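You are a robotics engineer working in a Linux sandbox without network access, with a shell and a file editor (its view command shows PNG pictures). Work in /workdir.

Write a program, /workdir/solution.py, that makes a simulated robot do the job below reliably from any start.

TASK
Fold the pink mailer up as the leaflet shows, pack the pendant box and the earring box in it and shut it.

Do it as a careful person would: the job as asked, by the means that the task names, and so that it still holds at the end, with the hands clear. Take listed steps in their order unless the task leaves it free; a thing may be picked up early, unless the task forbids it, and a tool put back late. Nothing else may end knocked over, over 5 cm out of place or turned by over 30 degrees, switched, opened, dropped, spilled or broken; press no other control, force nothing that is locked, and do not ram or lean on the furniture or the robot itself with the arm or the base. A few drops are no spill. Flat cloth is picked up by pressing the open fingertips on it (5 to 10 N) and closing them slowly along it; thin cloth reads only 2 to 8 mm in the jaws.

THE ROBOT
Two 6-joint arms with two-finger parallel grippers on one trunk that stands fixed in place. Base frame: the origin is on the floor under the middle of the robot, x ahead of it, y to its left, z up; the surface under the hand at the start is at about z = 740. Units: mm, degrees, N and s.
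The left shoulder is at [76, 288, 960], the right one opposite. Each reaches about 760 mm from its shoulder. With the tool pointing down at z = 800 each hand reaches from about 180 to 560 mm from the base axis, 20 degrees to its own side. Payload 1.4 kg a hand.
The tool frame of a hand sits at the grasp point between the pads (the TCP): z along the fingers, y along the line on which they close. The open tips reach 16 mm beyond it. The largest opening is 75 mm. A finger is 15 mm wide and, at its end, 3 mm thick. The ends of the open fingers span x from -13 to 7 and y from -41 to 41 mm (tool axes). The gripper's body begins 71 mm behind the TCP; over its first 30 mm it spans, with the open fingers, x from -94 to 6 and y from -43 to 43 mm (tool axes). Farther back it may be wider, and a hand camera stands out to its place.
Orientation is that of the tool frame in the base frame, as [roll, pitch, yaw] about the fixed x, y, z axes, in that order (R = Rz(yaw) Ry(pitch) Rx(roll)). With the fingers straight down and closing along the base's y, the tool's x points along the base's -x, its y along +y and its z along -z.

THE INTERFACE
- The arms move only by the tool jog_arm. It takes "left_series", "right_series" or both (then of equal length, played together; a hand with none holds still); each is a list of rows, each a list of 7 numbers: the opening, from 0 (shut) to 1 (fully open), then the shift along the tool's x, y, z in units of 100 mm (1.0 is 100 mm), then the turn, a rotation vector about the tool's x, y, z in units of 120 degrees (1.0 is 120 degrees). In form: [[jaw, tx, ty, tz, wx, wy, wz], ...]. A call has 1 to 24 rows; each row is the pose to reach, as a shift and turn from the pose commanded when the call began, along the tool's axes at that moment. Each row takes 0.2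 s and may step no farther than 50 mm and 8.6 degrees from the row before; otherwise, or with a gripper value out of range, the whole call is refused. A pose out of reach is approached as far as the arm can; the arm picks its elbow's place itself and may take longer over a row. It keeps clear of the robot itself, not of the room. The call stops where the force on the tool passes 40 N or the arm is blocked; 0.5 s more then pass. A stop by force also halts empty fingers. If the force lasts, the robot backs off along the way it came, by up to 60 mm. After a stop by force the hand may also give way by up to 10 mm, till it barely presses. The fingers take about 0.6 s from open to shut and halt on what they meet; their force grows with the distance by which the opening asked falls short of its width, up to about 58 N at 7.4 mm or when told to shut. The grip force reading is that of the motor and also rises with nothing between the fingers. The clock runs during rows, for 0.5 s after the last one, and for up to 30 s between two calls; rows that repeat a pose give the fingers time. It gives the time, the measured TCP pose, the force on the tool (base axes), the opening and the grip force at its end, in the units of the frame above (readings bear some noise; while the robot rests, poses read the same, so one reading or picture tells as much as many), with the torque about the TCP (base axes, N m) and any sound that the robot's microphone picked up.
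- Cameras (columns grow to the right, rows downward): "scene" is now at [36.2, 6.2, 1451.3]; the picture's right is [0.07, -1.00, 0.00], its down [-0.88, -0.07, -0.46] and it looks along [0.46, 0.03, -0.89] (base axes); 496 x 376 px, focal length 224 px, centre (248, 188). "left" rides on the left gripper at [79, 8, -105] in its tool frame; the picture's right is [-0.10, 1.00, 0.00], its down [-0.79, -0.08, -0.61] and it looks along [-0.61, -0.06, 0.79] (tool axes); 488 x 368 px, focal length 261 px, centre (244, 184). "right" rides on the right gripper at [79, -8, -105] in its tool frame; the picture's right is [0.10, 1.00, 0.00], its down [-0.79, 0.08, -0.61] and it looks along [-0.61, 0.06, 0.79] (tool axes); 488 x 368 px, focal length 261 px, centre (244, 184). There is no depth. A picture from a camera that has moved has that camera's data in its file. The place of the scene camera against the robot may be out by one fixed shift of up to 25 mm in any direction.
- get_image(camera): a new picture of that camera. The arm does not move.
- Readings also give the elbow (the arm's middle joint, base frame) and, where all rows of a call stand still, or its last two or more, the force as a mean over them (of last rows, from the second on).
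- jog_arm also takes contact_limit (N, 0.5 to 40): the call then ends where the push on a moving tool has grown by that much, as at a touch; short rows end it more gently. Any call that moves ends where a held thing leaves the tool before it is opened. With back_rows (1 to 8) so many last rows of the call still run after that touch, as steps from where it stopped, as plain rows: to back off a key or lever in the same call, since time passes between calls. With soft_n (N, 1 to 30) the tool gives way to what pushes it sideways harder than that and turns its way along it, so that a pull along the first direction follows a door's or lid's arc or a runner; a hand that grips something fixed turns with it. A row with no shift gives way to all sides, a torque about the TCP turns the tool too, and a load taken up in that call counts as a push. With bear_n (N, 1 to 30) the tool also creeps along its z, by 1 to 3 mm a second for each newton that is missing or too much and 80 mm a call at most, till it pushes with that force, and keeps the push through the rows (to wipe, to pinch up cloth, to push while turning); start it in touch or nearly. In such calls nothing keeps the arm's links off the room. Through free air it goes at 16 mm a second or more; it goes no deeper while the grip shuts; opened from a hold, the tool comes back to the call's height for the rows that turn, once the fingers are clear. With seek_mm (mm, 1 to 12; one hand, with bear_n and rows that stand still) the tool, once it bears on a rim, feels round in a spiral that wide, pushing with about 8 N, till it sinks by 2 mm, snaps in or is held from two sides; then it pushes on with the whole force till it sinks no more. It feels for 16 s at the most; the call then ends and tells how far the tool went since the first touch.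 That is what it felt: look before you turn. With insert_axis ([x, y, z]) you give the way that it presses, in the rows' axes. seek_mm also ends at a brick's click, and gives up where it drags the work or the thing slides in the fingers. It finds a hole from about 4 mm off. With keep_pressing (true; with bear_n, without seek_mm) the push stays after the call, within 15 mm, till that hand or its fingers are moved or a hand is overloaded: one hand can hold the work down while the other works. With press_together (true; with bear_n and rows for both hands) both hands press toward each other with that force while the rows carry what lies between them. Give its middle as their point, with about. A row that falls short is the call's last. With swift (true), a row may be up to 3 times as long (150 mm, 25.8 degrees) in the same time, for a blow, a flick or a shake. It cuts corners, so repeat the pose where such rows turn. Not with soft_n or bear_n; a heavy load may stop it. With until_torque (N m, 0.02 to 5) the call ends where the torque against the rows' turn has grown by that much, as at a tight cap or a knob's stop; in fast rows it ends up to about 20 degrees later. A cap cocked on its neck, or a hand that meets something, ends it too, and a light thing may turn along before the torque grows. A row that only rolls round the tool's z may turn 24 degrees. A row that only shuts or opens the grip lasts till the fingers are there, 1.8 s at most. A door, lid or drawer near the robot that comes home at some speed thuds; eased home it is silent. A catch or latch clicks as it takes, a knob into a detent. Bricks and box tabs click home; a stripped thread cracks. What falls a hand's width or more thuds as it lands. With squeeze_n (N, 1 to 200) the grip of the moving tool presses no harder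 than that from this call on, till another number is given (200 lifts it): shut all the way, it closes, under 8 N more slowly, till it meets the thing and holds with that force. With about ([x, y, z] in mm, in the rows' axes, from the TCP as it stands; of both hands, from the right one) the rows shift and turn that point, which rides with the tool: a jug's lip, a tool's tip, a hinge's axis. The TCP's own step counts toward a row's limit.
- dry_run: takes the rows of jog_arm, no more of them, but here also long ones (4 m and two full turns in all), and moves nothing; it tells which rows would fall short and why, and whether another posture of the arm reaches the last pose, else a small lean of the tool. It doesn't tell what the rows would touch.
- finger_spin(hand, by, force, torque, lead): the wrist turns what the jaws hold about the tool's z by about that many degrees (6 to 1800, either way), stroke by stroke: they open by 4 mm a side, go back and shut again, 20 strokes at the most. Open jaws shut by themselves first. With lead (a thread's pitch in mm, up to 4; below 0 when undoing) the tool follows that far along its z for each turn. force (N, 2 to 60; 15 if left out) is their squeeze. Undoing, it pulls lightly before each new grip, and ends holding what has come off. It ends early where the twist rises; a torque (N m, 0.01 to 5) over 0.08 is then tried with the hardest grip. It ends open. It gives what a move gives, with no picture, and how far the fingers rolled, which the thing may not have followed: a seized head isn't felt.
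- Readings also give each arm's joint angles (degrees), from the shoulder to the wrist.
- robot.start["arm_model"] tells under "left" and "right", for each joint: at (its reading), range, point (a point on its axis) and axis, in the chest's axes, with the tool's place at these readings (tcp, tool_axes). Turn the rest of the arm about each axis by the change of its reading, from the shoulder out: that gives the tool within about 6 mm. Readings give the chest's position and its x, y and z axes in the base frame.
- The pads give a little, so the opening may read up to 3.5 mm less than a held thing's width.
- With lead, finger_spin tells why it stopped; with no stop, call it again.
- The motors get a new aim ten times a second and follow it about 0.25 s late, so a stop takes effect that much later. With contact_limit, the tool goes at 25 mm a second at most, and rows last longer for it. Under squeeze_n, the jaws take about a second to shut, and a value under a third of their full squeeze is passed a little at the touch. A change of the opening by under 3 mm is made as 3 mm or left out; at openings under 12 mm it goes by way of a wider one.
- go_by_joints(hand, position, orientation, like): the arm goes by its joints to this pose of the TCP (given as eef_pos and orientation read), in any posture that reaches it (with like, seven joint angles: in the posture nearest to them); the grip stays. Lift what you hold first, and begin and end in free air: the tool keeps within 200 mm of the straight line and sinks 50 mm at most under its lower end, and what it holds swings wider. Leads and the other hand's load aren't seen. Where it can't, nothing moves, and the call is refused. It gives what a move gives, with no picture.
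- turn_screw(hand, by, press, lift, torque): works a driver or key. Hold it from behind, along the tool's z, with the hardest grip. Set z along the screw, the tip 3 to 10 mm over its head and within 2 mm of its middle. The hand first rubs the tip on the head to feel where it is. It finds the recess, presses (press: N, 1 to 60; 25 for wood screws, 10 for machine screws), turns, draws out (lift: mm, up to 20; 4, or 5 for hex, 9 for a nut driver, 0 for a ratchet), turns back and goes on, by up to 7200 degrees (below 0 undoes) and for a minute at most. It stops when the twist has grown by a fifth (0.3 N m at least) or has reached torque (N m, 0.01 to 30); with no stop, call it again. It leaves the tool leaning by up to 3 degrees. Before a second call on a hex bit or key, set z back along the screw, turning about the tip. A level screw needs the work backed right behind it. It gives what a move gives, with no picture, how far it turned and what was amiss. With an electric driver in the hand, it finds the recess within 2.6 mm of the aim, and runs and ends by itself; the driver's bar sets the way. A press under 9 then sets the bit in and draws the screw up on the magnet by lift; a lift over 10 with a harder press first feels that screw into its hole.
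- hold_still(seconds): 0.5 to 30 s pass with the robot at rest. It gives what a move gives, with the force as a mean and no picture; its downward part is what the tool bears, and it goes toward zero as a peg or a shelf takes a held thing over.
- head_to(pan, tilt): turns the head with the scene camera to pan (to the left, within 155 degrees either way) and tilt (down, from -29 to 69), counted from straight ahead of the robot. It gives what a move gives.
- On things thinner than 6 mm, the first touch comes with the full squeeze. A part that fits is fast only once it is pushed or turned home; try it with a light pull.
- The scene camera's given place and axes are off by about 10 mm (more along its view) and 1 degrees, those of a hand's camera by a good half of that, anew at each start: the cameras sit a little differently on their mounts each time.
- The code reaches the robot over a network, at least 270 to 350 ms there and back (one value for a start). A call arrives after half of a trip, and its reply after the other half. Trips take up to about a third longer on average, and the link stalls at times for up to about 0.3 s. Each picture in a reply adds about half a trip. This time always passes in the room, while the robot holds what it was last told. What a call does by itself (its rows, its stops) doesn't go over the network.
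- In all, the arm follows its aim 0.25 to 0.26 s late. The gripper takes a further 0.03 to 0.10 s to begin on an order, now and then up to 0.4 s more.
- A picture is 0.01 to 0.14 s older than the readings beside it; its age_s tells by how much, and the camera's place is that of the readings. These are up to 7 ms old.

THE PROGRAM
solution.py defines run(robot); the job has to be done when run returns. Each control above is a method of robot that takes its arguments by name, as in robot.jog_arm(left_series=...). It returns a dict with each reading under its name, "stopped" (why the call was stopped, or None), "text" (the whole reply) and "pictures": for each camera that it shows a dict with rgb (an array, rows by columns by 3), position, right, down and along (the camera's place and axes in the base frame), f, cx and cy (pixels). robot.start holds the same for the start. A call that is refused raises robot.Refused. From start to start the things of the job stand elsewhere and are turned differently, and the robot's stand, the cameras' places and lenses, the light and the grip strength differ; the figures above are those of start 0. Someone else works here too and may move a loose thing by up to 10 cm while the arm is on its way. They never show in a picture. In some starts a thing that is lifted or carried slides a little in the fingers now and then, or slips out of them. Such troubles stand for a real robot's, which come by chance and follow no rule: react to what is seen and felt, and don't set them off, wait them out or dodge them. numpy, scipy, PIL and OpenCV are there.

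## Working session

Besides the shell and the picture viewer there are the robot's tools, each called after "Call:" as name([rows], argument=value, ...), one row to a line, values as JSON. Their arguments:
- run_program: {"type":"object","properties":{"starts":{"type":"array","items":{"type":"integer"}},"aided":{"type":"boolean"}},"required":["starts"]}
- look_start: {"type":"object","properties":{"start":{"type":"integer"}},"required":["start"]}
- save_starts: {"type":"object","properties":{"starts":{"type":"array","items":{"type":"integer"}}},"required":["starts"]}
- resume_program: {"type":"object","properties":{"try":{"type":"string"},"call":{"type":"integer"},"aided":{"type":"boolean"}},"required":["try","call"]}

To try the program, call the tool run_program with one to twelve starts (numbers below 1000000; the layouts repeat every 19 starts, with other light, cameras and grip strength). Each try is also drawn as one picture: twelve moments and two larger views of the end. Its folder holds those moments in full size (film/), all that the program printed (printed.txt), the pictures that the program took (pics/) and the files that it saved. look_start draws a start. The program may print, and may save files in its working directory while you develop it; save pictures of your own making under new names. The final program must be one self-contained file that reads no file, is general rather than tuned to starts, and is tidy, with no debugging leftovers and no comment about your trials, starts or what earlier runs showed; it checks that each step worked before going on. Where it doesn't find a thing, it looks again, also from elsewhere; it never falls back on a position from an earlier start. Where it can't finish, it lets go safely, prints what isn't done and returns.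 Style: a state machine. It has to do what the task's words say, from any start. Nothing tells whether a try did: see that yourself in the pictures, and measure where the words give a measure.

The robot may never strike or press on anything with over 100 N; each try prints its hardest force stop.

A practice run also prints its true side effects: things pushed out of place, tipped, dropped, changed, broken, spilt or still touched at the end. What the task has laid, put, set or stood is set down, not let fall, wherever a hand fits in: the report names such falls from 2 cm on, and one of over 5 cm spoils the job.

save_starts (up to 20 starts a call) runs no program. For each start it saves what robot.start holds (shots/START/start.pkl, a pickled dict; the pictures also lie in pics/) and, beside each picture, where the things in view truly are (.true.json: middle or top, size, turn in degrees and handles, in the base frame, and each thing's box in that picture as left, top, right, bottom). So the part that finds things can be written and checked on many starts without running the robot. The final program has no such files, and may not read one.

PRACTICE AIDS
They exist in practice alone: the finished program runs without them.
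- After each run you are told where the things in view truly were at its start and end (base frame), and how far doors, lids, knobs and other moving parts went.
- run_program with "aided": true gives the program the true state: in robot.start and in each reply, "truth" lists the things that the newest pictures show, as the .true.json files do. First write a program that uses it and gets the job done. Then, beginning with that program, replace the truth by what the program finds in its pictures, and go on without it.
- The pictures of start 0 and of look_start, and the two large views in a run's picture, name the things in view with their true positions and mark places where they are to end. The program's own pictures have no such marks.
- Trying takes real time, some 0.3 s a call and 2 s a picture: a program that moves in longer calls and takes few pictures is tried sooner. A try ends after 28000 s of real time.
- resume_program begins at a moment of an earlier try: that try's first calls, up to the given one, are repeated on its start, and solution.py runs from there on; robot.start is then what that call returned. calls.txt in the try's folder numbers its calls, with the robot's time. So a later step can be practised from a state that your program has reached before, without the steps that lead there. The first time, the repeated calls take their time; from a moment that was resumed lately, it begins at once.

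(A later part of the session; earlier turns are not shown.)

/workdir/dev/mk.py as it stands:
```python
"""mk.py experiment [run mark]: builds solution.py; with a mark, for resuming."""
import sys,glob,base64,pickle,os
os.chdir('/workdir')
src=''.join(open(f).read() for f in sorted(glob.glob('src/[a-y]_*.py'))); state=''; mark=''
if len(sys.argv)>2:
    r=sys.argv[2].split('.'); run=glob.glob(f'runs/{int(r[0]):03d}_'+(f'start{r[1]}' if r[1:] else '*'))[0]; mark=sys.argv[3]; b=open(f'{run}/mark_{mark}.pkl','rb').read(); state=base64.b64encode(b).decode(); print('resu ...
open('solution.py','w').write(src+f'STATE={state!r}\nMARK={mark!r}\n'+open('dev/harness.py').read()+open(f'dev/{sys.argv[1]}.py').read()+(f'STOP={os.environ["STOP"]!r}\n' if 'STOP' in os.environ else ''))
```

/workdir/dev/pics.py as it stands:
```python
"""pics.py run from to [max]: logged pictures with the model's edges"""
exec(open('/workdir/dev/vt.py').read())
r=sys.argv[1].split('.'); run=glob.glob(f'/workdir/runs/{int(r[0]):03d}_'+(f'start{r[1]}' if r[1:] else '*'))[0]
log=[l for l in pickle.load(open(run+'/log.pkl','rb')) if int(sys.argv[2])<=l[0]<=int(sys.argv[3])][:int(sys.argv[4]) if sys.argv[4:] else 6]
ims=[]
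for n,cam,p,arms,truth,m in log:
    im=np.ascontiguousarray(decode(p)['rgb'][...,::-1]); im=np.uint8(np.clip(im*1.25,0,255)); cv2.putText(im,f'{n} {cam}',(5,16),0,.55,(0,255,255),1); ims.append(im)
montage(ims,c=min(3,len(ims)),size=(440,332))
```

Call:
run_program(starts=[0,1,2,4,5,9,11,12], aided=true)

```text
start 0: the program ran to its end; ended at 1400 s after 574 calls; force stops 0; side effects: none; picture: runs/105_start0/film.png
truly, at the start (base frame, mm): pink mailer middle [287.0, 135.0, 741.0], turned -109.0 degrees; pendant box middle [367.0, -197.0, 757.0], turned 11.0 degrees; pink mailer inside top [291.0, 134.0, 743.0], turned -109.0 degrees; earring box middle [387.0, -300.0, 757.0], turned 11.0 degrees; pink mailer back wall middle [368.0, 107.0, 741.0], turned to -0.0 degrees (shut 90.0, open 0.0); order board middle [377.0, -246.0, 744.0], turned 11.0 degrees; pink mailer right back ear middle [332.0, 5.0, 741.0], turned to 0.0 degrees (shut 90.0, open 0.0); pink mailer right outer wall middle [248.0, 21.0, 741.0], turned to -0.0 degrees (shut 90.0, open 0.0); pink mailer lid middle [448.0, 80.0, 741.0], turned to -0.0 degrees (shut 90.0, open 0.0); pink mailer right wall top middle [237.0, -12.0, 741.0], turned to 0.0 degrees (shut 90.0, open 0.0); pink mailer right lid wing middle [415.0, -15.0, 741.0], turned to 0.0 degrees (shut 90.0, open 0.0); pink mailer front wall middle [207.0, 162.0, 741.0], turned to 0.0 degrees (shut 90.0, open 0.0); pink mailer left back ear middle [402.0, 210.0, 741.0], turned to 0.0 degrees (shut 90.0, open 0.0); pink mailer right front ear middle [172.0, 59.0, 741.0], turned to -0.0 degrees (shut 90.0, open 0.0); pink mailer left outer wall middle [326.0, 248.0, 741.0], turned to -0.0 degrees (shut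 90.0, open 0.0); pink mailer right inner wall middle [226.0, -44.0, 741.0], turned to 0.0 degrees (shut 90.0, open 0.0)
truly, at the end (base frame, mm): order board middle [377.0, -246.0, 744.0], turned 11.0 degrees; pink mailer left wall top middle [421.0, 194.0, 805.0], turned to 82.7 degrees (shut 90.0, open 0.0); pink mailer left outer wall middle [421.0, 197.0, 773.0], turned to 89.6 degrees (shut 90.0, open 0.0); pink mailer left inner wall middle [421.0, 190.0, 774.0], turned to 96.6 degrees (shut 90.0, open 0.0); pink mailer left lid wing middle [423.0, 184.0, 779.0], turned to 96.0 degrees (shut 90.0, open 0.0); pink mailer lid middle [424.0, 109.0, 802.0], turned to 91.3 degrees (shut 90.0, open 0.0); pink mailer front wall middle [369.0, 108.0, 773.0], turned to 89.4 degrees (shut 90.0, open 0.0); pink mailer tuck flap middle [372.0, 108.0, 772.0], turned to 88.3 degrees (shut 90.0, open 0.0); pink mailer back wall middle [477.0, 110.0, 773.0], turned to 91.0 degrees (shut 90.0, open 0.0); pink mailer right wall top middle [425.0, 24.0, 805.0], turned to 82.3 degrees (shut 90.0, open 0.0); pink mailer right inner wall middle [425.0, 28.0, 774.0], turned to 97.0 degrees (shut 90.0, open 0.0); pink mailer right outer wall middle [426.0, 21.0, 773.0], turned to 89.6 degrees (shut 90.0, open 0.0)
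truly, parts that move: pink mailer back wall turns from 90 (shut) to 0 (open) degrees: -0 at the start, -0.1 to 150 on the way, 91 at the end; pink mailer right back ear turns from 90 (shut) to 0 (open) degrees: 0 at the start, -29.5 to 162.9 on the way, 89.5 at the end; pink mailer right outer wall turns from 90 (shut) to 0 (open) degrees: -0 at the start, -0.6 to 90.4 on the way, 89.6 at the end; pink mailer lid turns from 90 (shut) to 0 (open) degrees: -0 at the start, -20.7 to 91.5 on the way, 91.3 at the end; pink mailer right wall top turns from 90 (shut) to 0 (open) degrees: 0 at the start, -0.7 to 86.3 on the way, 82.3 at the end; pink mailer right lid wing turns from 90 (shut) to 0 (open) degrees: 0 at the start, 0 to 172 on the way, 96 at the end; pink mailer front wall turns from 90 (shut) to 0 (open) degrees: 0 at the start, 0 to 89.7 on the way, 89.4 at the end; pink mailer left back ear turns from 90 (shut) to 0 (open) degrees: 0 at the start, -29.5 to 170.4 on the way, 89.5 at the end

start 1: the program ran to its end; ended at 1496 s after 585 calls; force stops 0; side effects: none; picture: runs/105_start1/film.png
truly, at the start (base frame, mm): pink mailer middle [397.0, 191.0, 741.0], turned -118.0 degrees; pendant box middle [495.0, -201.0, 757.0], turned 164.0 degrees; pink mailer inside top [400.0, 189.0, 743.0], turned -118.0 degrees; earring box middle [525.0, -101.0, 757.0], turned 164.0 degrees; pink mailer front wall middle [322.0, 232.0, 741.0], turned to 0.0 degrees (shut 90.0, open 0.0); pink mailer right front ear middle [271.0, 135.0, 741.0], turned to -0.0 degrees (shut 90.0, open 0.0); pink mailer right outer wall middle [340.0, 86.0, 741.0], turned to -0.0 degrees (shut 90.0, open 0.0); pink mailer left front ear middle [375.0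, 327.0, 741.0], turned to -0.0 degrees (shut 90.0, open 0.0); pink mailer left outer wall middle [454.0, 297.0, 741.0], turned to -0.0 degrees (shut 90.0, open 0.0); pink mailer back wall middle [472.0, 151.0, 741.0], turned to -0.0 degrees (shut 90.0, open 0.0); pink mailer right wall top middle [323.0, 55.0, 741.0], turned to 0.0 degrees (shut 90.0, open 0.0); pink mailer right back ear middle [419.0, 56.0, 741.0], turned to 0.0 degrees (shut 90.0, open 0.0); pink mailer left wall top middle [470.0, 328.0, 741.0], turned to 0.0 degrees (shut 90.0, open 0.0); pink mailer right inner wall middle [307.0, 25.0, 741.0], turned to 0.0 degrees (shut 90.0, open 0.0); pink mailer left back ear middle [523.0, 247.0, 741.0], turned to 0.0 degrees (shut 90.0, open 0.0); pink mailer left inner wall middle [487.0, 358.0, 741.0], turned to 0.0 degrees (shut 90.0, open 0.0)
truly, at the end (base frame, mm): pink mailer left wall top middle [418.0, 197.0, 805.0], turned to 84.7 degrees (shut 90.0, open 0.0); pink mailer left outer wall middle [418.0, 201.0, 773.0], turned to 89.6 degrees (shut 90.0, open 0.0); pink mailer left inner wall middle [418.0, 193.0, 774.0], turned to 94.6 degrees (shut 90.0, open 0.0); pink mailer left lid wing middle [420.0, 187.0, 779.0], turned to 96.1 degrees (shut 90.0, open 0.0); pink mailer lid middle [422.0, 112.0, 802.0], turned to 91.3 degrees (shut 90.0, open 0.0); pink mailer front wall middle [367.0, 110.0, 773.0], turned to 89.4 degrees (shut 90.0, open 0.0); pink mailer tuck flap middle [370.0, 110.0, 772.0], turned to 88.2 degrees (shut 90.0, open 0.0); pink mailer back wall middle [475.0, 114.0, 773.0], turned to 91.0 degrees (shut 90.0, open 0.0); order board middle [509.0, -153.0, 744.0], turned 164.0 degrees; pink mailer right wall top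 middle [424.0, 27.0, 805.0], turned to 84.3 degrees (shut 90.0, open 0.0); pink mailer right inner wall middle [424.0, 31.0, 774.0], turned to 95.0 degrees (shut 90.0, open 0.0); pink mailer right outer wall middle [425.0, 24.0, 773.0], turned to 89.6 degrees (shut 90.0, open 0.0)
truly, parts that move: pink mailer front wall turns from 90 (shut) to 0 (open) degrees: 0 at the start, 0 to 89.7 on the way, 89.4 at the end; pink mailer right front ear turns from 90 (shut) to 0 (open) degrees: -0 at the start, -0 to 161.8 on the way, 89.5 at the end; pink mailer right outer wall turns from 90 (shut) to 0 (open) degrees: -0 at the start, -0.6 to 90.4 on the way, 89.6 at the end; pink mailer left front ear turns from 90 (shut) to 0 (open) degrees: -0 at the start, -0 to 164.8 on the way, 89.5 at the end; pink mailer left outer wall turns from 90 (shut) to 0 (open) degrees: -0 at the start, -0 to 90.4 on the way, 89.6 at the end; pink mailer back wall turns from 90 (shut) to 0 (open) degrees: -0 at the start, -0.1 to 151.4 on the way, 91 at the end; pink mailer right wall top turns from 90 (shut) to 0 (open) degrees: 0 at the start, -0.6 to 91.6 on the way, 84.3 at the end; pink mailer right back ear turns from 90 (shut) to 0 (open) degrees: 0 at the start, -35.5 to 161.9 on the way, 89.5 at the end

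start 2: the program ran to its end; ended at 1474 s after 591 calls; force stops 0; side effects: none; picture: runs/105_start2/film.png
truly, at the start (base frame, mm): pink mailer middle [387.0, 190.0, 741.0], turned -100.0 degrees; pendant box middle [508.0, -114.0, 757.0], turned -38.0 degrees; pink mailer inside top [391.0, 190.0, 743.0], turned -100.0 degrees; earring box middle [443.0, -197.0, 757.0], turned -38.0 degrees; pink mailer front wall middle [303.0, 204.0, 741.0], turned to 0.0 degrees (shut 90.0, open 0.0); pink mailer right front ear middle [286.0, 97.0, 741.0], turned to -0.0 degrees (shut 90.0, open 0.0); pink mailer right outer wall middle [367.0, 72.0, 741.0], turned to -0.0 degrees (shut 90.0, open 0.0); pink mailer back wall middle [471.0, 176.0, 741.0], turned to -0.0 degrees (shut 90.0, open 0.0); pink mailer left front ear middle [322.0, 311.0, 741.0], turned to -0.0 degrees (shut 90.0, open 0.0); pink mailer right wall top middle [361.0, 37.0, 741.0], turned to 0.0 degrees (shut 90.0, open 0.0); pink mailer left outer wall middle [407.0, 308.0, 741.0], turned to -0.0 degrees (shut 90.0, open 0.0); pink mailer right back ear middle [452.0, 69.0, 741.0], turned to 0.0 degrees (shut 90.0, open 0.0); pink mailer left back ear middle [488.0, 283.0, 741.0], turned to 0.0 degrees (shut 90.0, open 0.0); pink mailer right inner wall middle [355.0, 4.0, 741.0], turned to 0.0 degrees (shut 90.0, open 0.0); pink mailer left wall top middle [413.0, 343.0, 741.0], turned to 0.0 degrees (shut 90.0, open 0.0); pink mailer lid middle [554.0, 162.0, 741.0], turned to -0.0 degrees (shut 90.0, open 0.0)
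truly, at the end (base frame, mm): pink mailer left wall top middle [412.0, 201.0, 805.0], turned to 82.8 degrees (shut 90.0, open 0.0); pink mailer left outer wall middle [412.0, 204.0, 773.0], turned to 89.6 degrees (shut 90.0, open 0.0); pink mailer left inner wall middle [412.0, 197.0, 774.0], turned to 96.5 degrees (shut 90.0, open 0.0); pink mailer left lid wing middle [413.0, 190.0, 779.0], turned to 96.8 degrees (shut 90.0, open 0.0); pink mailer lid middle [414.0, 116.0, 802.0], turned to 91.3 degrees (shut 90.0, open 0.0); pink mailer front wall middle [360.0, 114.0, 773.0], turned to 89.4 degrees (shut 90.0, open 0.0); pink mailer tuck flap middle [363.0, 114.0, 772.0], turned to 88.3 degrees (shut 90.0, open 0.0); order board middle [477.0, -153.0, 744.0], turned -38.0 degrees; pink mailer back wall middle [467.0, 117.0, 773.0], turned to 91.0 degrees (shut 90.0, open 0.0); pink mailer right wall top middle [416.0, 30.0, 805.0], turned to 84.7 degrees (shut 90.0, open 0.0); pink mailer right inner wall middle [416.0, 34.0, 774.0], turned to 94.6 degrees (shut 90.0, open 0.0); pink mailer right outer wall middle [416.0, 27.0, 773.0], turned to 89.6 degrees (shut 90.0, open 0.0)
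truly, parts that move: pink mailer front wall turns from 90 (shut) to 0 (open) degrees: 0 at the start, 0 to 89.7 on the way, 89.4 at the end; pink mailer right front ear turns from 90 (shut) to 0 (open) degrees: -0 at the start, -0 to 159 on the way, 89.5 at the end; pink mailer right outer wall turns from 90 (shut) to 0 (open) degrees: -0 at the start, -0.8 to 90.4 on the way, 89.6 at the end; pink mailer back wall turns from 90 (shut) to 0 (open) degrees: -0 at the start, -0.1 to 151.7 on the way, 91 at the end; pink mailer left front ear turns from 90 (shut) to 0 (open) degrees: -0 at the start, -0 to 164.7 on the way, 89.5 at the end; pink mailer right wall top turns from 90 (shut) to 0 (open) degrees: 0 at the start, -0.6 to 91 on the way, 84.7 at the end; pink mailer left outer wall turns from 90 (shut) to 0 (open) degrees: -0 at the start, -0 to 90.4 on the way, 89.6 at the end; pink mailer right back ear turns from 90 (shut) to 0 (open) degrees: 0 at the start, -36 to 160.5 on the way, 89.5 at the end

start 4: the program ran to its end; ended at 1160 s after 443 calls; force stops 0; side effects: order pendant is still touched; picture: runs/105_start4/film.png
truly, at the start (base frame, mm): pink mailer middle [424.0, -25.0, 741.0], turned -105.0 degrees; pendant box middle [517.0, -282.0, 757.0], turned -56.0 degrees; pink mailer inside top [428.0, -26.0, 743.0], turned -105.0 degrees; earring box middle [430.0, -341.0, 757.0], turned -56.0 degrees; pink mailer left inner wall middle [472.0, 158.0, 741.0], turned to 0.0 degrees (shut 90.0, open 0.0); pink mailer left front ear middle [370.0, 101.0, 741.0], turned to -0.0 degrees (shut 90.0, open 0.0); pink mailer left wall top middle [463.0, 125.0, 741.0], turned to 0.0 degrees (shut 90.0, open 0.0);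 pink mailer left outer wall middle [454.0, 91.0, 741.0], turned to -0.0 degrees (shut 90.0, open 0.0); order board middle [476.0, -310.0, 744.0], turned -56.0 degrees; pink mailer right inner wall middle [376.0, -208.0, 741.0], turned to 0.0 degrees (shut 90.0, open 0.0); pink mailer right wall top middle [384.0, -175.0, 741.0], turned to 0.0 degrees (shut 90.0, open 0.0); pink mailer front wall middle [341.0, -3.0, 741.0], turned to 0.0 degrees (shut 90.0, open 0.0)
truly, at the end (base frame, mm): pink mailer middle [455.0, 127.0, 741.0], turned -91.0 degrees; pendant box middle [379.0, 124.0, 898.0], turned -64.0 degrees; pink mailer inside top [459.0, 126.0, 743.0], turned -91.0 degrees; earring box middle [430.0, -341.0, 757.0], turned -56.0 degrees; pink mailer tuck flap middle [511.0, 125.0, 937.0], turned to 0.2 degrees (shut 90.0, open 0.0); pink mailer front wall middle [400.0, 128.0, 773.0], turned to 89.0 degrees (shut 90.0, open 0.0); pink mailer lid middle [510.0, 125.0, 857.0], turned to 0.3 degrees (shut 90.0, open 0.0); pink mailer right wall top middle [453.0, 41.0, 805.0], turned to 80.4 degrees (shut 90.0, open 0.0); pink mailer left wall top middle [457.0, 212.0, 805.0], turned to 81.3 degrees (shut 90.0, open 0.0); pink mailer left front ear middle [426.0, 212.0, 772.0], turned to 89.5 degrees (shut 90.0, open 0.0); pink mailer right lid wing middle [508.0, 25.0, 857.0], turned to 0.1 degrees (shut 90.0, open 0.0); pink mailer right inner wall middle [453.0, 45.0, 775.0], turned to 98.9 degrees (shut 90.0, open 0.0); pink mailer left inner wall middle [457.0, 208.0, 775.0], turned to 97.9 degrees (shut 90.0, open 0.0); pink mailer left lid wing middle [514.0, 225.0, 857.0], turned to -3.3 degrees (shut 90.0, open 0.0); pink mailer right outer wall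 middle [453.0, 38.0, 773.0], turned to 89.6 degrees (shut 90.0, open 0.0); pink mailer left outer wall middle [457.0, 215.0, 773.0], turned to 89.6 degrees (shut 90.0, open 0.0)
truly, parts that move: pink mailer left inner wall turns from 90 (shut) to 0 (open) degrees: 0 at the start, -1.3 to 111.2 on the way, 97.9 at the end; pink mailer left front ear turns from 90 (shut) to 0 (open) degrees: -0 at the start, -0 to 167.5 on the way, 89.5 at the end; pink mailer left wall top turns from 90 (shut) to 0 (open) degrees: 0 at the start, -2 to 99.1 on the way, 81.3 at the end; pink mailer left outer wall turns from 90 (shut) to 0 (open) degrees: -0 at the start, -7.4 to 90.4 on the way, 89.6 at the end; pink mailer right inner wall turns from 90 (shut) to 0 (open) degrees: 0 at the start, 0 to 111.4 on the way, 98.9 at the end; pink mailer right wall top turns from 90 (shut) to 0 (open) degrees: 0 at the start, -0.7 to 92.5 on the way, 80.4 at the end; pink mailer front wall turns from 90 (shut) to 0 (open) degrees: 0 at the start, 0 to 89.7 on the way, 89 at the end; pink mailer right outer wall turns from 90 (shut) to 0 (open) degrees: -0 at the start, -0.7 to 90.4 on the way, 89.6 at the end

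start 5: the program ran to its end; ended at 1489 s after 590 calls; force stops 0; side effects: none; picture: runs/105_start5/film.png
truly, at the start (base frame, mm): pink mailer middle [367.0, 188.0, 741.0], turned -124.0 degrees; pendant box middle [294.0, -219.0, 757.0], turned 175.0 degrees; pink mailer inside top [370.0, 186.0, 743.0], turned -124.0 degrees; earring box middle [304.0, -114.0, 757.0], turned 175.0 degrees; pink mailer front wall middle [296.0, 235.0, 741.0], turned to 0.0 degrees (shut 90.0, open 0.0); pink mailer right front ear middle [237.0, 144.0, 741.0], turned to -0.0 degrees (shut 90.0, open 0.0); pink mailer right outer wall middle [300.0, 88.0, 741.0], turned to -0.0 degrees (shut 90.0, open 0.0); order board middle [299.0, -169.0, 744.0], turned 175.0 degrees; pink mailer right wall top middle [281.0, 59.0, 741.0], turned to 0.0 degrees (shut 90.0, open 0.0); pink mailer right inner wall middle [262.0, 31.0, 741.0], turned to 0.0 degrees (shut 90.0, open 0.0); pink mailer left front ear middle [358.0, 325.0, 741.0], turned to -0.0 degrees (shut 90.0, open 0.0); pink mailer back wall middle [438.0, 140.0, 741.0], turned to -0.0 degrees (shut 90.0, open 0.0); pink mailer right back ear middle [377.0, 51.0, 741.0], turned to 0.0 degrees (shut 90.0, open 0.0); pink mailer left outer wall middle [434.0, 288.0, 741.0], turned to -0.0 degrees (shut 90.0, open 0.0); pink mailer left wall top middle [453.0, 317.0, 741.0], turned to 0.0 degrees (shut 90.0, open 0.0); pink mailer left back ear middle [497.0, 232.0, 741.0], turned to 0.0 degrees (shut 90.0, open 0.0)
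truly, at the end (base frame, mm): pink mailer middle [510.0, 102.0, 741.0], turned -106.0 degrees; pendant box middle [524.0, 132.0, 752.0], turned 73.0 degrees; earring box middle [506.0, 67.0, 752.0], turned 73.0 degrees; pink mailer right wall top middle [487.0, 20.0, 805.0], turned to 83.4 degrees (shut 90.0, open 0.0); pink mailer right lid wing middle [488.0, 30.0, 824.0], turned to 94.3 degrees (shut 90.0, open 0.0); pink mailer right outer wall middle [486.0, 17.0, 773.0], turned to 89.6 degrees (shut 90.0, open 0.0); pink mailer front wall middle [459.0, 117.0, 773.0], turned to 90.4 degrees (shut 90.0, open 0.0); pink mailer tuck flap middle [463.0, 116.0, 865.0], turned to 66.0 degrees (shut 90.0, open 0.0); pink mailer lid middle [524.0, 98.0, 840.0], turned to 45.7 degrees (shut 90.0, open 0.0); pink mailer left lid wing middle [529.0, 174.0, 824.0], turned to 95.9 degrees (shut 90.0, open 0.0); pink mailer back wall middle [562.0, 88.0, 773.0], turned to 91.2 degrees (shut 90.0, open 0.0); pink mailer left wall top middle [534.0, 184.0, 805.0], turned to 82.9 degrees (shut 90.0, open 0.0); pink mailer left inner wall middle [532.0, 180.0, 774.0], turned to 96.4 degrees (shut 90.0, open 0.0); pink mailer left outer wall middle [534.0, 187.0, 773.0], turned to 89.6 degrees (shut 90.0, open 0.0); order board middle [299.0, -169.0, 744.0], turned 175.0 degrees; mailer leaflet middle [740.0, 201.0, 873.0], turned -82.0 degrees
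truly, parts that move: pink mailer front wall turns from 90 (shut) to 0 (open) degrees: 0 at the start, 0 to 90.6 on the way, 90.4 at the end; pink mailer right front ear turns from 90 (shut) to 0 (open) degrees: -0 at the start, -0 to 163.1 on the way, 89.5 at the end; pink mailer right outer wall turns from 90 (shut) to 0 (open) degrees: -0 at the start, -0.7 to 90.4 on the way, 89.6 at the end; pink mailer right wall top turns from 90 (shut) to 0 (open) degrees: 0 at the start, -0.6 to 90.3 on the way, 83.4 at the end; pink mailer right inner wall turns from 90 (shut) to 0 (open) degrees: 0 at the start, 0 to 112 on the way, 95.9 at the end; pink mailer left front ear turns from 90 (shut) to 0 (open) degrees: -0 at the start, -0.5 to 166.9 on the way, 89.5 at the end; pink mailer back wall turns from 90 (shut) to 0 (open) degrees: -0 at the start, -0.1 to 150.1 on the way, 91.2 at the end; pink mailer right back ear turns from 90 (shut) to 0 (open) degrees: 0 at the start, -29.7 to 163.6 on the way, 89.5 at the end

start 9: the program ran to its end; ended at 1446 s after 579 calls; force stops 0; side effects: none; picture: runs/105_start9/film.png
truly, at the start (base frame, mm): pink mailer middle [338.0, 101.0, 741.0], turned -72.0 degrees; pendant box middle [439.0, -204.0, 757.0], turned 41.0 degrees; pink mailer inside top [342.0, 102.0, 743.0], turned -72.0 degrees; earring box middle [508.0, -283.0, 757.0], turned 41.0 degrees; pink mailer front wall middle [257.0, 74.0, 741.0], turned to 0.0 degrees (shut 90.0, open 0.0); pink mailer back wall middle [419.0, 128.0, 741.0], turned to -0.0 degrees (shut 90.0, open 0.0); pink mailer left outer wall middle [300.0, 215.0, 741.0], turned to -0.0 degrees (shut 90.0, open 0.0); pink mailer left front ear middle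 [224.0, 178.0, 741.0], turned to -0.0 degrees (shut 90.0, open 0.0); pink mailer right outer wall middle [376.0, -13.0, 741.0], turned to -0.0 degrees (shut 90.0, open 0.0); pink mailer right front ear middle [292.0, -29.0, 741.0], turned to -0.0 degrees (shut 90.0, open 0.0); pink mailer left back ear middle [384.0, 231.0, 741.0], turned to 0.0 degrees (shut 90.0, open 0.0); pink mailer left wall top middle [290.0, 248.0, 741.0], turned to 0.0 degrees (shut 90.0, open 0.0); pink mailer right back ear middle [452.0, 24.0, 741.0], turned to 0.0 degrees (shut 90.0, open 0.0); pink mailer right wall top middle [387.0, -46.0, 741.0], turned to 0.0 degrees (shut 90.0, open 0.0); pink mailer left inner wall middle [279.0, 281.0, 741.0], turned to 0.0 degrees (shut 90.0, open 0.0); pink mailer lid middle [499.0, 154.0, 741.0], turned to -0.0 degrees (shut 90.0, open 0.0)
truly, at the end (base frame, mm): pink mailer left wall top middle [426.0, 203.0, 805.0], turned to 89.4 degrees (shut 90.0, open 0.0); pink mailer left outer wall middle [425.0, 206.0, 773.0], turned to 89.6 degrees (shut 90.0, open 0.0); pink mailer left inner wall middle [426.0, 199.0, 774.0], turned to 90.0 degrees (shut 90.0, open 0.0); pink mailer left lid wing middle [427.0, 192.0, 779.0], turned to 96.3 degrees (shut 90.0, open 0.0); order board middle [472.0, -241.0, 744.0], turned 41.0 degrees; pink mailer lid middle [427.0, 117.0, 802.0], turned to 91.3 degrees (shut 90.0, open 0.0); pink mailer front wall middle [373.0, 117.0, 773.0], turned to 89.3 degrees (shut 90.0, open 0.0); pink mailer tuck flap middle [376.0, 117.0, 772.0], turned to 88.3 degrees (shut 90.0, open 0.0); pink mailer back wall middle [480.0, 118.0, 773.0], turned to 91.0 degrees (shut 90.0, open 0.0); pink mailer right wall top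 middle [428.0, 32.0, 805.0], turned to 89.4 degrees (shut 90.0, open 0.0); pink mailer right inner wall middle [428.0, 36.0, 774.0], turned to 90.0 degrees (shut 90.0, open 0.0); pink mailer right outer wall middle [428.0, 29.0, 773.0], turned to 89.6 degrees (shut 90.0, open 0.0)
truly, parts that move: pink mailer front wall turns from 90 (shut) to 0 (open) degrees: 0 at the start, 0 to 89.7 on the way, 89.3 at the end; pink mailer back wall turns from 90 (shut) to 0 (open) degrees: -0 at the start, -0.1 to 151.4 on the way, 91 at the end; pink mailer left outer wall turns from 90 (shut) to 0 (open) degrees: -0 at the start, -0 to 90.4 on the way, 89.6 at the end; pink mailer left front ear turns from 90 (shut) to 0 (open) degrees: -0 at the start, -0 to 167 on the way, 89.5 at the end; pink mailer right outer wall turns from 90 (shut) to 0 (open) degrees: -0 at the start, -0.7 to 90.4 on the way, 89.6 at the end; pink mailer right front ear turns from 90 (shut) to 0 (open) degrees: -0 at the start, -0 to 162.9 on the way, 89.5 at the end; pink mailer left back ear turns from 90 (shut) to 0 (open) degrees: 0 at the start, -35.2 to 167.7 on the way, 89.5 at the end; pink mailer left wall top turns from 90 (shut) to 0 (open) degrees: 0 at the start, 0 to 99 on the way, 89.4 at the end

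start 11: the program ran to its end; ended at 1442 s after 593 calls; force stops 0; side effects: none; picture: runs/105_start11/film.png
truly, at the start (base frame, mm): pink mailer middle [300.0, 146.0, 741.0], turned -86.0 degrees; pendant box middle [386.0, -269.0, 757.0], turned 70.0 degrees; pink mailer inside top [304.0, 146.0, 743.0], turned -86.0 degrees; earring box middle [485.0, -305.0, 757.0], turned 70.0 degrees; pink mailer right outer wall middle [310.0, 26.0, 741.0], turned to -0.0 degrees (shut 90.0, open 0.0); pink mailer back wall middle [386.0, 152.0, 741.0], turned to -0.0 degrees (shut 90.0, open 0.0); pink mailer right back ear middle [393.0, 44.0, 741.0], turned to 0.0 degrees (shut 90.0, open 0.0); pink mailer right wall top middle [312.0, -9.0, 741.0], turned to 0.0 degrees (shut 90.0, open 0.0); pink mailer front wall middle [215.0, 139.0, 741.0], turned to 0.0 degrees (shut 90.0, open 0.0); pink mailer right front ear middle [225.0, 31.0, 741.0], turned to -0.0 degrees (shut 90.0, open 0.0); pink mailer right inner wall middle [315.0, -43.0, 741.0], turned to 0.0 degrees (shut 90.0, open 0.0); pink mailer right lid wing middle [477.0, 59.0, 741.0], turned to 0.0 degrees (shut 90.0, open 0.0); pink mailer lid middle [469.0, 159.0, 741.0], turned to -0.0 degrees (shut 90.0, open 0.0); pink mailer left outer wall middle [291.0, 265.0, 741.0], turned to -0.0 degrees (shut 90.0, open 0.0); pink mailer left back ear middle [376.0, 261.0, 741.0], turned to 0.0 degrees (shut 90.0, open 0.0); pink mailer left front ear middle [208.0, 248.0, 741.0], turned to -0.0 degrees (shut 90.0, open 0.0)
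truly, at the end (base frame, mm): order board middle [433.0, -286.0, 744.0], turned 70.0 degrees; pink mailer left wall top middle [407.0, 208.0, 805.0], turned to 82.3 degrees (shut 90.0, open 0.0); pink mailer left outer wall middle [407.0, 211.0, 773.0], turned to 89.6 degrees (shut 90.0, open 0.0); pink mailer left inner wall middle [407.0, 204.0, 774.0], turned to 97.0 degrees (shut 90.0, open 0.0); pink mailer left lid wing middle [409.0, 197.0, 779.0], turned to 95.8 degrees (shut 90.0, open 0.0); pink mailer lid middle [411.0, 123.0, 802.0], turned to 91.3 degrees (shut 90.0, open 0.0); pink mailer front wall middle [356.0, 121.0, 773.0], turned to 89.3 degrees (shut 90.0, open 0.0); pink mailer tuck flap middle [359.0, 121.0, 772.0], turned to 88.3 degrees (shut 90.0, open 0.0); pink mailer back wall middle [464.0, 125.0, 773.0], turned to 91.0 degrees (shut 90.0, open 0.0); pink mailer right wall top middle [413.0, 37.0, 805.0], turned to 86.4 degrees (shut 90.0, open 0.0); pink mailer right inner wall middle [413.0, 41.0, 774.0], turned to 92.9 degrees (shut 90.0, open 0.0); pink mailer right outer wall middle [414.0, 34.0, 773.0], turned to 89.6 degrees (shut 90.0, open 0.0)
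truly, parts that move: pink mailer right outer wall turns from 90 (shut) to 0 (open) degrees: -0 at the start, -0.7 to 90.4 on the way, 89.6 at the end; pink mailer back wall turns from 90 (shut) to 0 (open) degrees: -0 at the start, -0.1 to 150.3 on the way, 91 at the end; pink mailer right back ear turns from 90 (shut) to 0 (open) degrees: 0 at the start, -30.5 to 166.5 on the way, 89.5 at the end; pink mailer right wall top turns from 90 (shut) to 0 (open) degrees: 0 at the start, -0.7 to 91.6 on the way, 86.4 at the end; pink mailer front wall turns from 90 (shut) to 0 (open) degrees: 0 at the start, 0 to 89.9 on the way, 89.3 at the end; pink mailer right front ear turns from 90 (shut) to 0 (open) degrees: -0 at the start, -0 to 164.3 on the way, 90 at the end; pink mailer right inner wall turns from 90 (shut) to 0 (open) degrees: 0 at the start, 0 to 103.6 on the way, 92.9 at the end; pink mailer right lid wing turns from 90 (shut) to 0 (open) degrees: 0 at the start, -1.1 to 172 on the way, 95.9 at the end

start 12: the program ran to its end; ended at 514 s after 193 calls; force stops 0; side effects: none; picture: runs/105_start12/film.png
truly, at the start (base frame, mm): pink mailer middle [290.0, 248.0, 741.0], turned -66.0 degrees; pendant box middle [371.0, -163.0, 757.0], turned -172.0 degrees; pink mailer inside top [293.0, 249.0, 743.0], turned -66.0 degrees; earring box middle [357.0, -59.0, 757.0], turned -172.0 degrees; pink mailer back wall middle [368.0, 282.0, 741.0], turned to -0.0 degrees (shut 90.0, open 0.0); pink mailer front wall middle [212.0, 213.0, 741.0], turned to 0.0 degrees (shut 90.0, open 0.0); order board middle [364.0, -114.0, 744.0], turned -172.0 degrees; pink mailer left outer wall middle [242.0, 358.0, 741.0], turned to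 -0.0 degrees (shut 90.0, open 0.0); pink mailer right outer wall middle [338.0, 138.0, 741.0], turned to -0.0 degrees (shut 90.0, open 0.0); pink mailer left back ear middle [323.0, 381.0, 741.0], turned to 0.0 degrees (shut 90.0, open 0.0); pink mailer right back ear middle [410.0, 182.0, 741.0], turned to 0.0 degrees (shut 90.0, open 0.0); pink mailer right inner wall middle [365.0, 74.0, 741.0], turned to 0.0 degrees (shut 90.0, open 0.0); pink mailer left front ear middle [169.0, 314.0, 741.0], turned to -0.0 degrees (shut 90.0, open 0.0); pink mailer right front ear middle [256.0, 114.0, 741.0], turned to -0.0 degrees (shut 90.0, open 0.0); pink mailer left wall top middle [228.0, 390.0, 741.0], turned to 0.0 degrees (shut 90.0, open 0.0); pink mailer lid middle [445.0, 315.0, 741.0], turned to -0.0 degrees (shut 90.0, open 0.0)
truly, at the end (base frame, mm): pink mailer middle [360.0, 243.0, 741.0], turned -91.0 degrees; pendant box middle [371.0, -163.0, 757.0], turned -172.0 degrees; pink mailer inside top [364.0, 243.0, 743.0], turned -91.0 degrees; earring box middle [357.0, -59.0, 757.0], turned -172.0 degrees; pink mailer left lid wing middle [456.0, 339.0, 850.0], turned to 21.8 degrees (shut 90.0, open 0.0); pink mailer lid middle [462.0, 240.0, 847.0], turned to 0.3 degrees (shut 90.0, open 0.0); pink mailer tuck flap middle [494.0, 240.0, 920.0], turned to 0.2 degrees (shut 90.0, open 0.0); pink mailer left back ear middle [430.0, 350.0, 769.0], turned to -0.7 degrees (shut 90.0, open 0.0); pink mailer left outer wall middle [363.0, 363.0, 742.0], turned to 0.6 degrees (shut 90.0, open 0.0); pink mailer back wall middle [427.0, 241.0, 770.0], turned to 65.6 degrees (shut 90.0, open 0.0); pink mailer left wall top middle [364.0, 398.0, 742.0], turned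 to 0.0 degrees (shut 90.0, open 0.0); pink mailer left front ear middle [279.0, 354.0, 742.0], turned to 0.2 degrees (shut 90.0, open 0.0); pink mailer left inner wall middle [365.0, 432.0, 743.0], turned to -0.0 degrees (shut 90.0, open 0.0); pink mailer front wall middle [275.0, 245.0, 742.0], turned to 0.1 degrees (shut 90.0, open 0.0); pink mailer right lid wing middle [459.0, 140.0, 847.0], turned to 0.2 degrees (shut 90.0, open 0.0); pink mailer right back ear middle [424.0, 133.0, 769.0], turned to -0.7 degrees (shut 90.0, open 0.0)
truly, parts that move: pink mailer back wall turns from 90 (shut) to 0 (open) degrees: -0 at the start, -0.1 to 139.2 on the way, 65.6 at the end; pink mailer front wall turns from 90 (shut) to 0 (open) degrees: 0 at the start, 0 to 0.1 on the way, 0.1 at the end; pink mailer left outer wall turns from 90 (shut) to 0 (open) degrees: -0 at the start, -0 to 0.6 on the way, 0.6 at the end; pink mailer right outer wall turns from 90 (shut) to 0 (open) degrees: -0 at the start, -0.7 to 1.5 on the way, 0.1 at the end; pink mailer left back ear turns from 90 (shut) to 0 (open) degrees: 0 at the start, -4.3 to 0.6 on the way, -0.7 at the end; pink mailer right back ear turns from 90 (shut) to 0 (open) degrees: 0 at the start, -4.3 to 0.5 on the way, -0.7 at the end; pink mailer right inner wall turns from 90 (shut) to 0 (open) degrees: 0 at the start, 0 to 0.8 on the way, 0 at the end; pink mailer left front ear turns from 90 (shut) to 0 (open) degrees: -0 at the start, -0 to 0.2 on the way, 0.2 at the end
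```

```bash
cd /workdir; cat dev/s.sh; dev/s.sh 105 | cut -c1-200; for s in 4 5 12; do echo == $s; tail -n 26 runs/105_start$s/out.txt | cut -c1-210; done
```

```text
#!/bin/bash
# s.sh run [context]: troubles of each try
cd /workdir; for R in $(ls -d runs/$1_* | sort -V); do echo "== $R: $(grep -E '^[0-9]+ ' $R/out.txt | tail -1 | cut -c1-60) $(tail -2 $R/out.txt | tr '\n' ' ' | cut -c1-110)"; python3 - $R/out.txt <<'P'
import sys,re,collections
last='';c=collections.Counter()
for l in open(sys.argv[1]):
    m=re.match(r'(\d+) (.*) \[call (\d+)',l)
    if m:
        c[m[2]]+=1
        if c[m[2]]>1+m[2].startswith('pack'): print('   again',m[1],m[2])
        last=m[1]
    elif re.match(r'Could|Traceback|\w*Error',l) or l.startswith('TEXT') and 'left the tool' not in l: print('  ',last,l.strip()[:150])
P
done
== runs/105_start0: 39 stand clear [call 573 t 1395 cpu 120] The mailer is folded, packed and shut. END cpu 120 wall 907 calls 574 
== runs/105_start1: 40 stand clear [call 584 t 1491 cpu 119] The mailer is folded, packed and shut. END cpu 119 wall 944 calls 585 
   3 TEXT 100 ["left hand out of reach, approached as far as the arm can: row 1 (row 1: the arm can't take that pose from this posture; short by 0.0 mm and
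   again 38 press the lid shut
== runs/105_start2: 39 stand clear [call 590 t 1468 cpu 117] The mailer is folded, packed and shut. END cpu 116 wall 944 calls 591 
== runs/105_start4: 29 put the pendant box in [call 443 t 1159 cpu 105] STOPPED END cpu 104 wall 783 calls 443 
   again 22 raise the left wall
   26 Could not put the pendant box in: the mailer is not where it was.
   again 27 put the pendant box in
   27 Could not put the pendant box in: the right hand cannot reach its aim.
   again 28 put the pendant box in
   28 Could not put the pendant box in: the right hand cannot reach its aim.
   again 29 put the pendant box in
== runs/105_start5: 39 tuck the flap in [call 590 t 1488 cpu 119] STOPPED END cpu 118 wall 971 calls 590 
   again 37 tuck the flap in
   again 38 tuck the flap in
   again 39 tuck the flap in
== runs/105_start9: 39 stand clear [call 578 t 1440 cpu 117] The mailer is folded, packed and shut. END cpu 116 wall 941 calls 579 
== runs/105_start11: 39 stand clear [call 592 t 1437 cpu 121] The mailer is folded, packed and shut. END cpu 120 wall 936 calls 593 
   again 12 fold the right back ear in
   22 TEXT 386 ["left hand out of reach, approached as far as the arm can: row 8 (row 8: the arm would meet the robot's body; short by 5.0 mm and 1.0 degree
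   22 Could not roll the left wall: the left hand fell short of its aim.
== runs/105_start12: 10 move the mailer to work on the front wall [call 193 t 513 STOPPED END cpu 53 wall 328 calls 193 
   again 3 move the mailer to work on the back wall
   again 8 move the mailer to work on the front wall
   again 9 move the mailer to work on the front wall
   again 10 move the mailer to work on the front wall
== 4
24 move the mailer to work on the lid [call 409 t 1093 cpu 101]
look 0.000/42 at [420. 110. 0.] off [1.7 -2.2 -0.1] L=-3 lw=-2
25 pack the pendant box [call 415 t 1106 cpu 102]
box pendant box [502.3 -284.4 -56.1 8. ] true [503. -283. 757.] -56.0 0 local [ 81.2 -395.1 17. ]
plan r cost [0 2 13] lean 32 to 180 cam -180
box pendant box [501.5 -283.8 -56.1 8. ] true [503. -283. 757.] -56.0 0 local [ 80.4 -394.4 17. ]
grip r 51.0
26 put the pendant box in [call 430 t 1138 cpu 103]
glance 0.089/41 at [420. 110. 0.] off [-20.6 -15.3 1.8]
!! ['put_box', 'glance', 'glance']
Could not put the pendant box in: the mailer is not where it was.
relocate 0.000/4 at [444. 126. -2.] off [2.8 0.8 -1. ]
look 0.000/49 at [443. 126. -1.] off [1.8 0.4 0.2] L=-2(0) lw=-2
27 put the pendant box in [call 437 t 1154 cpu 104]
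!! ['put_box', 'travel', 'swing']
Could not put the pendant box in: the right hand cannot reach its aim.
relocate 0.000/2 at [443. 126. -1.] off [1.8 0.4 0.2]
look 0.000/49 at [442. 127. -1.] off [1.4 1. 0.4] L=-2(0) lw=-2
28 put the pendant box in [call 440 t 1156 cpu 105]
!! ['put_box', 'travel', 'swing']
Could not put the pendant box in: the right hand cannot reach its aim.
relocate 0.000/2 at [442. 127. -1.] off [1.4 1. 0.4]
look 0.000/50 at [443. 127. -1.] off [1.8 1.2 0.2] L=-2(0) lw=-2
29 put the pendant box in [call 443 t 1159 cpu 105]
STOPPED
END cpu 104 wall 783 calls 443
== 5
plan r cost [0 0 0 0 0 0 0 1 17 25] lean 78 to -105 cam -105
grip r 5.6
look 0.000/34 0.000/43 at [417. 109. 3.] off [-1.9 0.3 -0.2] L=-10 tf=63(58) lw=-3 rw=99(95)
33 hold the right rim [call 497 t 1280 cpu 108]
plan r cost [3] lean 52 to -90 cam 180
34 fold the left lid wing [call 509 t 1304 cpu 108]
plan l cost [0 0 0 0 0 0 0 0 4 8] lean 38 to 90 cam -90
grip l 6.6
look 0.000/45 0.000/40 at [422. 112. 3.] off [2.1 1.1 0.1] L=-8 tf=53 lw=99 rw=99(94)
35 lower the lid [call 531 t 1343 cpu 110]
plan l cost [0 0 0 0 1] lean 24 to 80 cam 179
lag -3.3
look 0.000/37 0.000/33 at [420. 111. 3.] off [0.6 -0.1 0.4] L=46 tf=53 lw=99 rw=99(94)
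36 tuck the flap in [call 540 t 1366 cpu 113]
plan l cost [0 0 0 0 0 0 1] lean 24 to 97 cam 89
TEXT 548 stopped in row 18 (left hand): the held thing left the tool; the comma []
look 0.000/24 0.000/25 at [442. 112. -6.] off [-1.1 1.8 0.6] L=46 tf=67 lw=96 rw=99(94)
37 tuck the flap in [call 557 t 1410 cpu 115]
plan l cost [1 0 0 0 0 0 1] lean 36 to 89 cam 90
look 0.000/25 0.000/21 at [467. 108. -12.] off [-0.9 1.4 0.5] L=46 tf=67 lw=97 rw=99(94)
38 tuck the flap in [call 573 t 1449 cpu 117]
plan l cost [16 3 1 2 5 5 9] lean 36 to 90 cam -90
look 0.000/35 0.000/36 at [494. 108. -15.] off [-0.4 2.4 0.6] L=46 tf=69(66) lw=96 rw=99(94)
39 tuck the flap in [call 590 t 1488 cpu 119]
STOPPED
END cpu 118 wall 971 calls 590
== 12
5 lift the back wall [call 106 t 285 cpu 35]
plan l cost [0 0 0 0 0 0 0 0 0 0 0] lean 62 to 120 cam -175
plan r cost [19] lean 24 to -140 cam -87
pin at [-15. -45.]
grip l 2.7
look 0.000/29 0.000/40 at [313. 233. 1.] off [-0.5 -0.7 -0.6] bw=37 lw=22
6 push the back wall up [call 133 t 345 cpu 40]
plan l cost [20 8 7 5 1 0 0 1 1 0] lean 36 to 60 cam -156
plan r cost [5] lean 24 to -60 cam -178
pin at [ 0. -180.]
look 0.000/76 0.000/104 at [307. 233. 4.] off [1.8 -0.4 -0.2] bw=69 lw=22
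7 move the mailer to work on the front wall [call 157 t 418 cpu 48]
plan l cost [6] lean 11 to 90 cam 180
plan r cost [10] lean 11 to -90 cam 180
look 0.000/78 0.000/111 at [349. 241. -1.] off [0.6 -1.1 -0.7] bw=67 lw=22
8 move the mailer to work on the front wall [call 173 t 461 cpu 51]
plan l cost [0] lean 11 to 90 cam 180
plan r cost [6] lean 12 to -114 cam 180
look 0.000/112 at [350. 236. -1.] off [0.6 -2. -0.5] bw=66 lw=22
9 move the mailer to work on the front wall [call 183 t 487 cpu 52]
plan l cost [0] lean 11 to 90 cam 180
plan r cost [8] lean 12 to -114 cam 180
look 0.000/112 at [351. 238. -1.] off [0.3 -2. -0.5] bw=66 lw=22
10 move the mailer to work on the front wall [call 193 t 513 cpu 53]
STOPPED
END cpu 53 wall 328 calls 193
```

```bash
cd /workdir; sed -n '/def fold_wing/,$p' src/i_folds.py | tail -n +17; cat dev/tr.sh dev/trace.txt; python3 dev/pics.py 105.5 538 558 8
```

```text
        self.approach(hand, aims[0], within=2.5)
        self.drive(hand, aims[1:6])
        self.drive(hand, aims[6:])
        self.grip(hand, 0, 20)
        self.move(least=2, **{hand: [replace(aims[-1], jaw=0)]})
        self.grip(hand, 66)
        self.move(step=8, **{hand: [aim.slack() for aim in aims[-2:-5:-1] + [aims[-4].drawn_back(50)]]})

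    def press_lid(self, hand, angle, force):
        start, point = self.mailer.folds["lid"], (205, SIDE[hand] * 10)
        angles = np.linspace(min(start + 13, angle - 3), angle, 4)
        marks = [self.mark_on("lid", start, point).ahead(12)] + [self.mark_on("lid", a, point, 190) for a in angles]
        return self.push(hand, marks[:-1] + [replace(marks[-1], force=force)], ["lid", "tuck flap"], 1)

    def tuck_in(self, hand):
        """Spans the lid and the tuck flap with the jaws, bends the flap in and lowers it behind the front wall."""
        s, lid, tuck, options = SIDE[hand], self.mailer.folds["lid"], self.mailer.folds["tuck flap"], []
        level = max(lid + 3, 86 - tuck / 2)
        for camera, lean, y in itertools.product((90, -90), (0, 12, 24, 36), (0, 20 * s)):
            def span(lid, tuck, behind, press, push):
                folds = {"lid": lid, "tuck flap": tuck}
                mailer = self.mailer.folded(folds)
                back, front = mailer.place("lid", (TUCK_HINGE - behind, y, 0)), mailer.place("tuck flap", (TUCK_HINGE + 30, y, 0))
                slope = turn(-atan2(back[2] - front[2], back[0] - front[0]) * EY)
                axes, force = slope @ tool(camera, lean, 90 * s), mailer.frames["lid"][0] @ vec(-push, 0, press)
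                return Aim((back + front) / 2, axes, norm(back - front), force, corner(axes, slope @ -EZ) * EX, folds)

            first = span(level, tuck + 5, 44, 1, 0)
            point = first.point - np.sign(first.axes[0, 1]) * first.jaw / 2 * EY
            onto = [replace(first.slack(), place=self.mailer.folded({"lid": a}).place("tuck flap", (TUCK_HINGE + 30, y, 0)),
                            point=point, folds={}) for a in (lid - 12, lid)]
            options.append(onto + [first, span((level + 50) / 2, 88, 37, .5, 2), span(49, 124, 30, 0, 2.5),
                                   span(58, 124, 30, 1.2, 2), span(70, 124, 30, 1.6, 1)])
        aims = self.best(hand, options, ["lid", "tuck flap"])
        self.approach(hand, aims[0])
        self.move(step=6, **{hand: aims[1:3]})
        self.grip(hand, aims[2].jaw, 15)
        for aim in aims[3:]:
            self.move(step=3, least=5, **{hand: [aim]})
        self.move(least=4, **{hand: [replace(aims[-1], jaw=aims[-1].jaw + 20)]})
        self.move(step=8, **{hand: [aims[-1].slack().drawn_back(45, jaw=aims[-1].jaw + 20)]})


#!/bin/bash
# tr.sh run mark state-regex "creases" [extra python]
cd /workdir; cat dev/j1.py dev/trace.txt > dev/j2.py; echo "TRACE=('$3','$4')" >> dev/j2.py; echo "$5" >> dev/j2.py; python3 dev/mk.py j2 $1 $2
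class E(D):
    """traces the truth after each aim of a state"""
    def move(s, step=12, least=1, **aims):
        if not getattr(s, 'trace', None) or len(aims) > 1: return super().move(step, least, **aims)
        (hand, seq), = aims.items()
        for aim in seq: super().move(step, least, **{hand: [aim]}); s.note_truth(hand)
    def grip(s, hand, *a):
        o = super().grip(hand, *a)
        if getattr(s, 'trace', None): s.note_truth(hand)
        return o
    def note_truth(s, hand):
        for cam in CAMS or ('scene', hand): s.robot.get_image(camera=cam)
        t = true_mailer(s.robot.truth.values(), s.mailer)[0]; a = s.arms[hand]
        print('    ~', s.robot.n, hand[0], 'tip', s.where(hand).round(), 'aim', s.now(hand).place.round(), 'jaw %.0f' % a.opening, 'm', (np.array([t.x - s.mailer.x, t.y - s.mailer.y, t.yaw - s.mailer.yaw]) + s.gauge).round(), *[f'{short(k)}={t.folds[k]:.0f}' for k in s.trace])
    def perform(s, state):
        if getattr(s, 'traced', 0): raise SystemError('stop')
        s.traced = bool(re.search(TRACE[0], state.name)); s.trace = s.traced and [k for k in CREASES if short(k) in TRACE[1].split()]
        super().perform(state)
def run(robot): launch(robot, E, body)
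CAMS = ()
```

View /workdir/v/a.png

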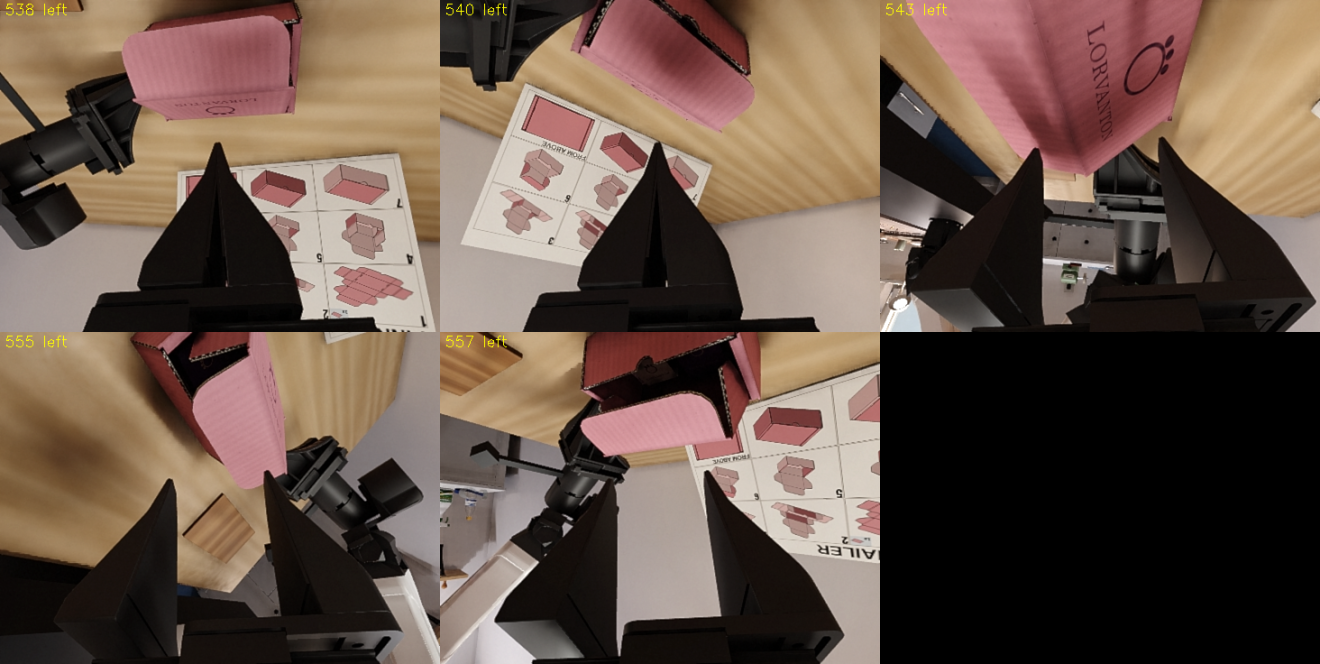

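```bash
cd /workdir; grep -h -A4 "tuck the flap in" runs/105_start[0129]/out.txt runs/105_start11/out.txt | grep -v "^--\|press\|lag" | cut -c1-150; dev/tr.sh 105.5 36 "tuck the" "L tf lw rw" "CAMS=('scene','right')"
```

```text
36 tuck the flap in [call 538 t 1316 cpu 112]
plan l cost [0 0 0 0 0 0 1] lean 24 to 97 cam 89
look 0.000/29 0.000/29 0.000/31 at [416. 112. 2.] off [-1.3 1.3 -0. ] L=79 tf=106(98) lw=103(96) rw=96
plan l cost [0 0 0 0 0] lean 12 to -160 cam 180
36 tuck the flap in [call 541 t 1387 cpu 110]
plan l cost [0 0 0 0 0 0 1] lean 24 to 97 cam 89
look 0.000/28 0.000/29 at [415. 112. 2.] off [-1.1 2.6 0.1] L=79 tf=107(99) lw=100(96) rw=97
plan l cost [0 0 0 0 0] lean 12 to -160 cam 180
36 tuck the flap in [call 550 t 1376 cpu 110]
plan l cost [0 0 0 0 0 0 1] lean 36 to 93 cam 88
look 0.002/29 0.004/29 0.000/32 at [418. 116. 2.] off [0.6 3.6 0. ] L=59(78) tf=103(99) lw=97 rw=100(94)
plan l cost [0 0 0 0 0] lean 12 to -140 cam -120
36 tuck the flap in [call 543 t 1361 cpu 110]
plan l cost [0 0 0 0 0 0 1] lean 36 to 94 cam 88
look 0.000/28 0.000/19 at [420. 116. 1.] off [-0.2 0.2 0.1] L=81 tf=93(97) lw=97 rw=101(96)
plan l cost [0 0 0 0 0] lean 12 to -160 cam 180
36 tuck the flap in [call 554 t 1347 cpu 114]
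plan l cost [0 0 0 0 0 0 1] lean 36 to 94 cam 88
glance 0.000/27 at [419. 110. 2.] off [-1. -4.3 0.4]
look 0.000/27 0.000/22 0.000/32 at [420. 115. 2.] off [-0.3 0.2 0.6] L=79 tf=92(99) lw=96 rw=102(96)
resume 105_start5 call 540
```

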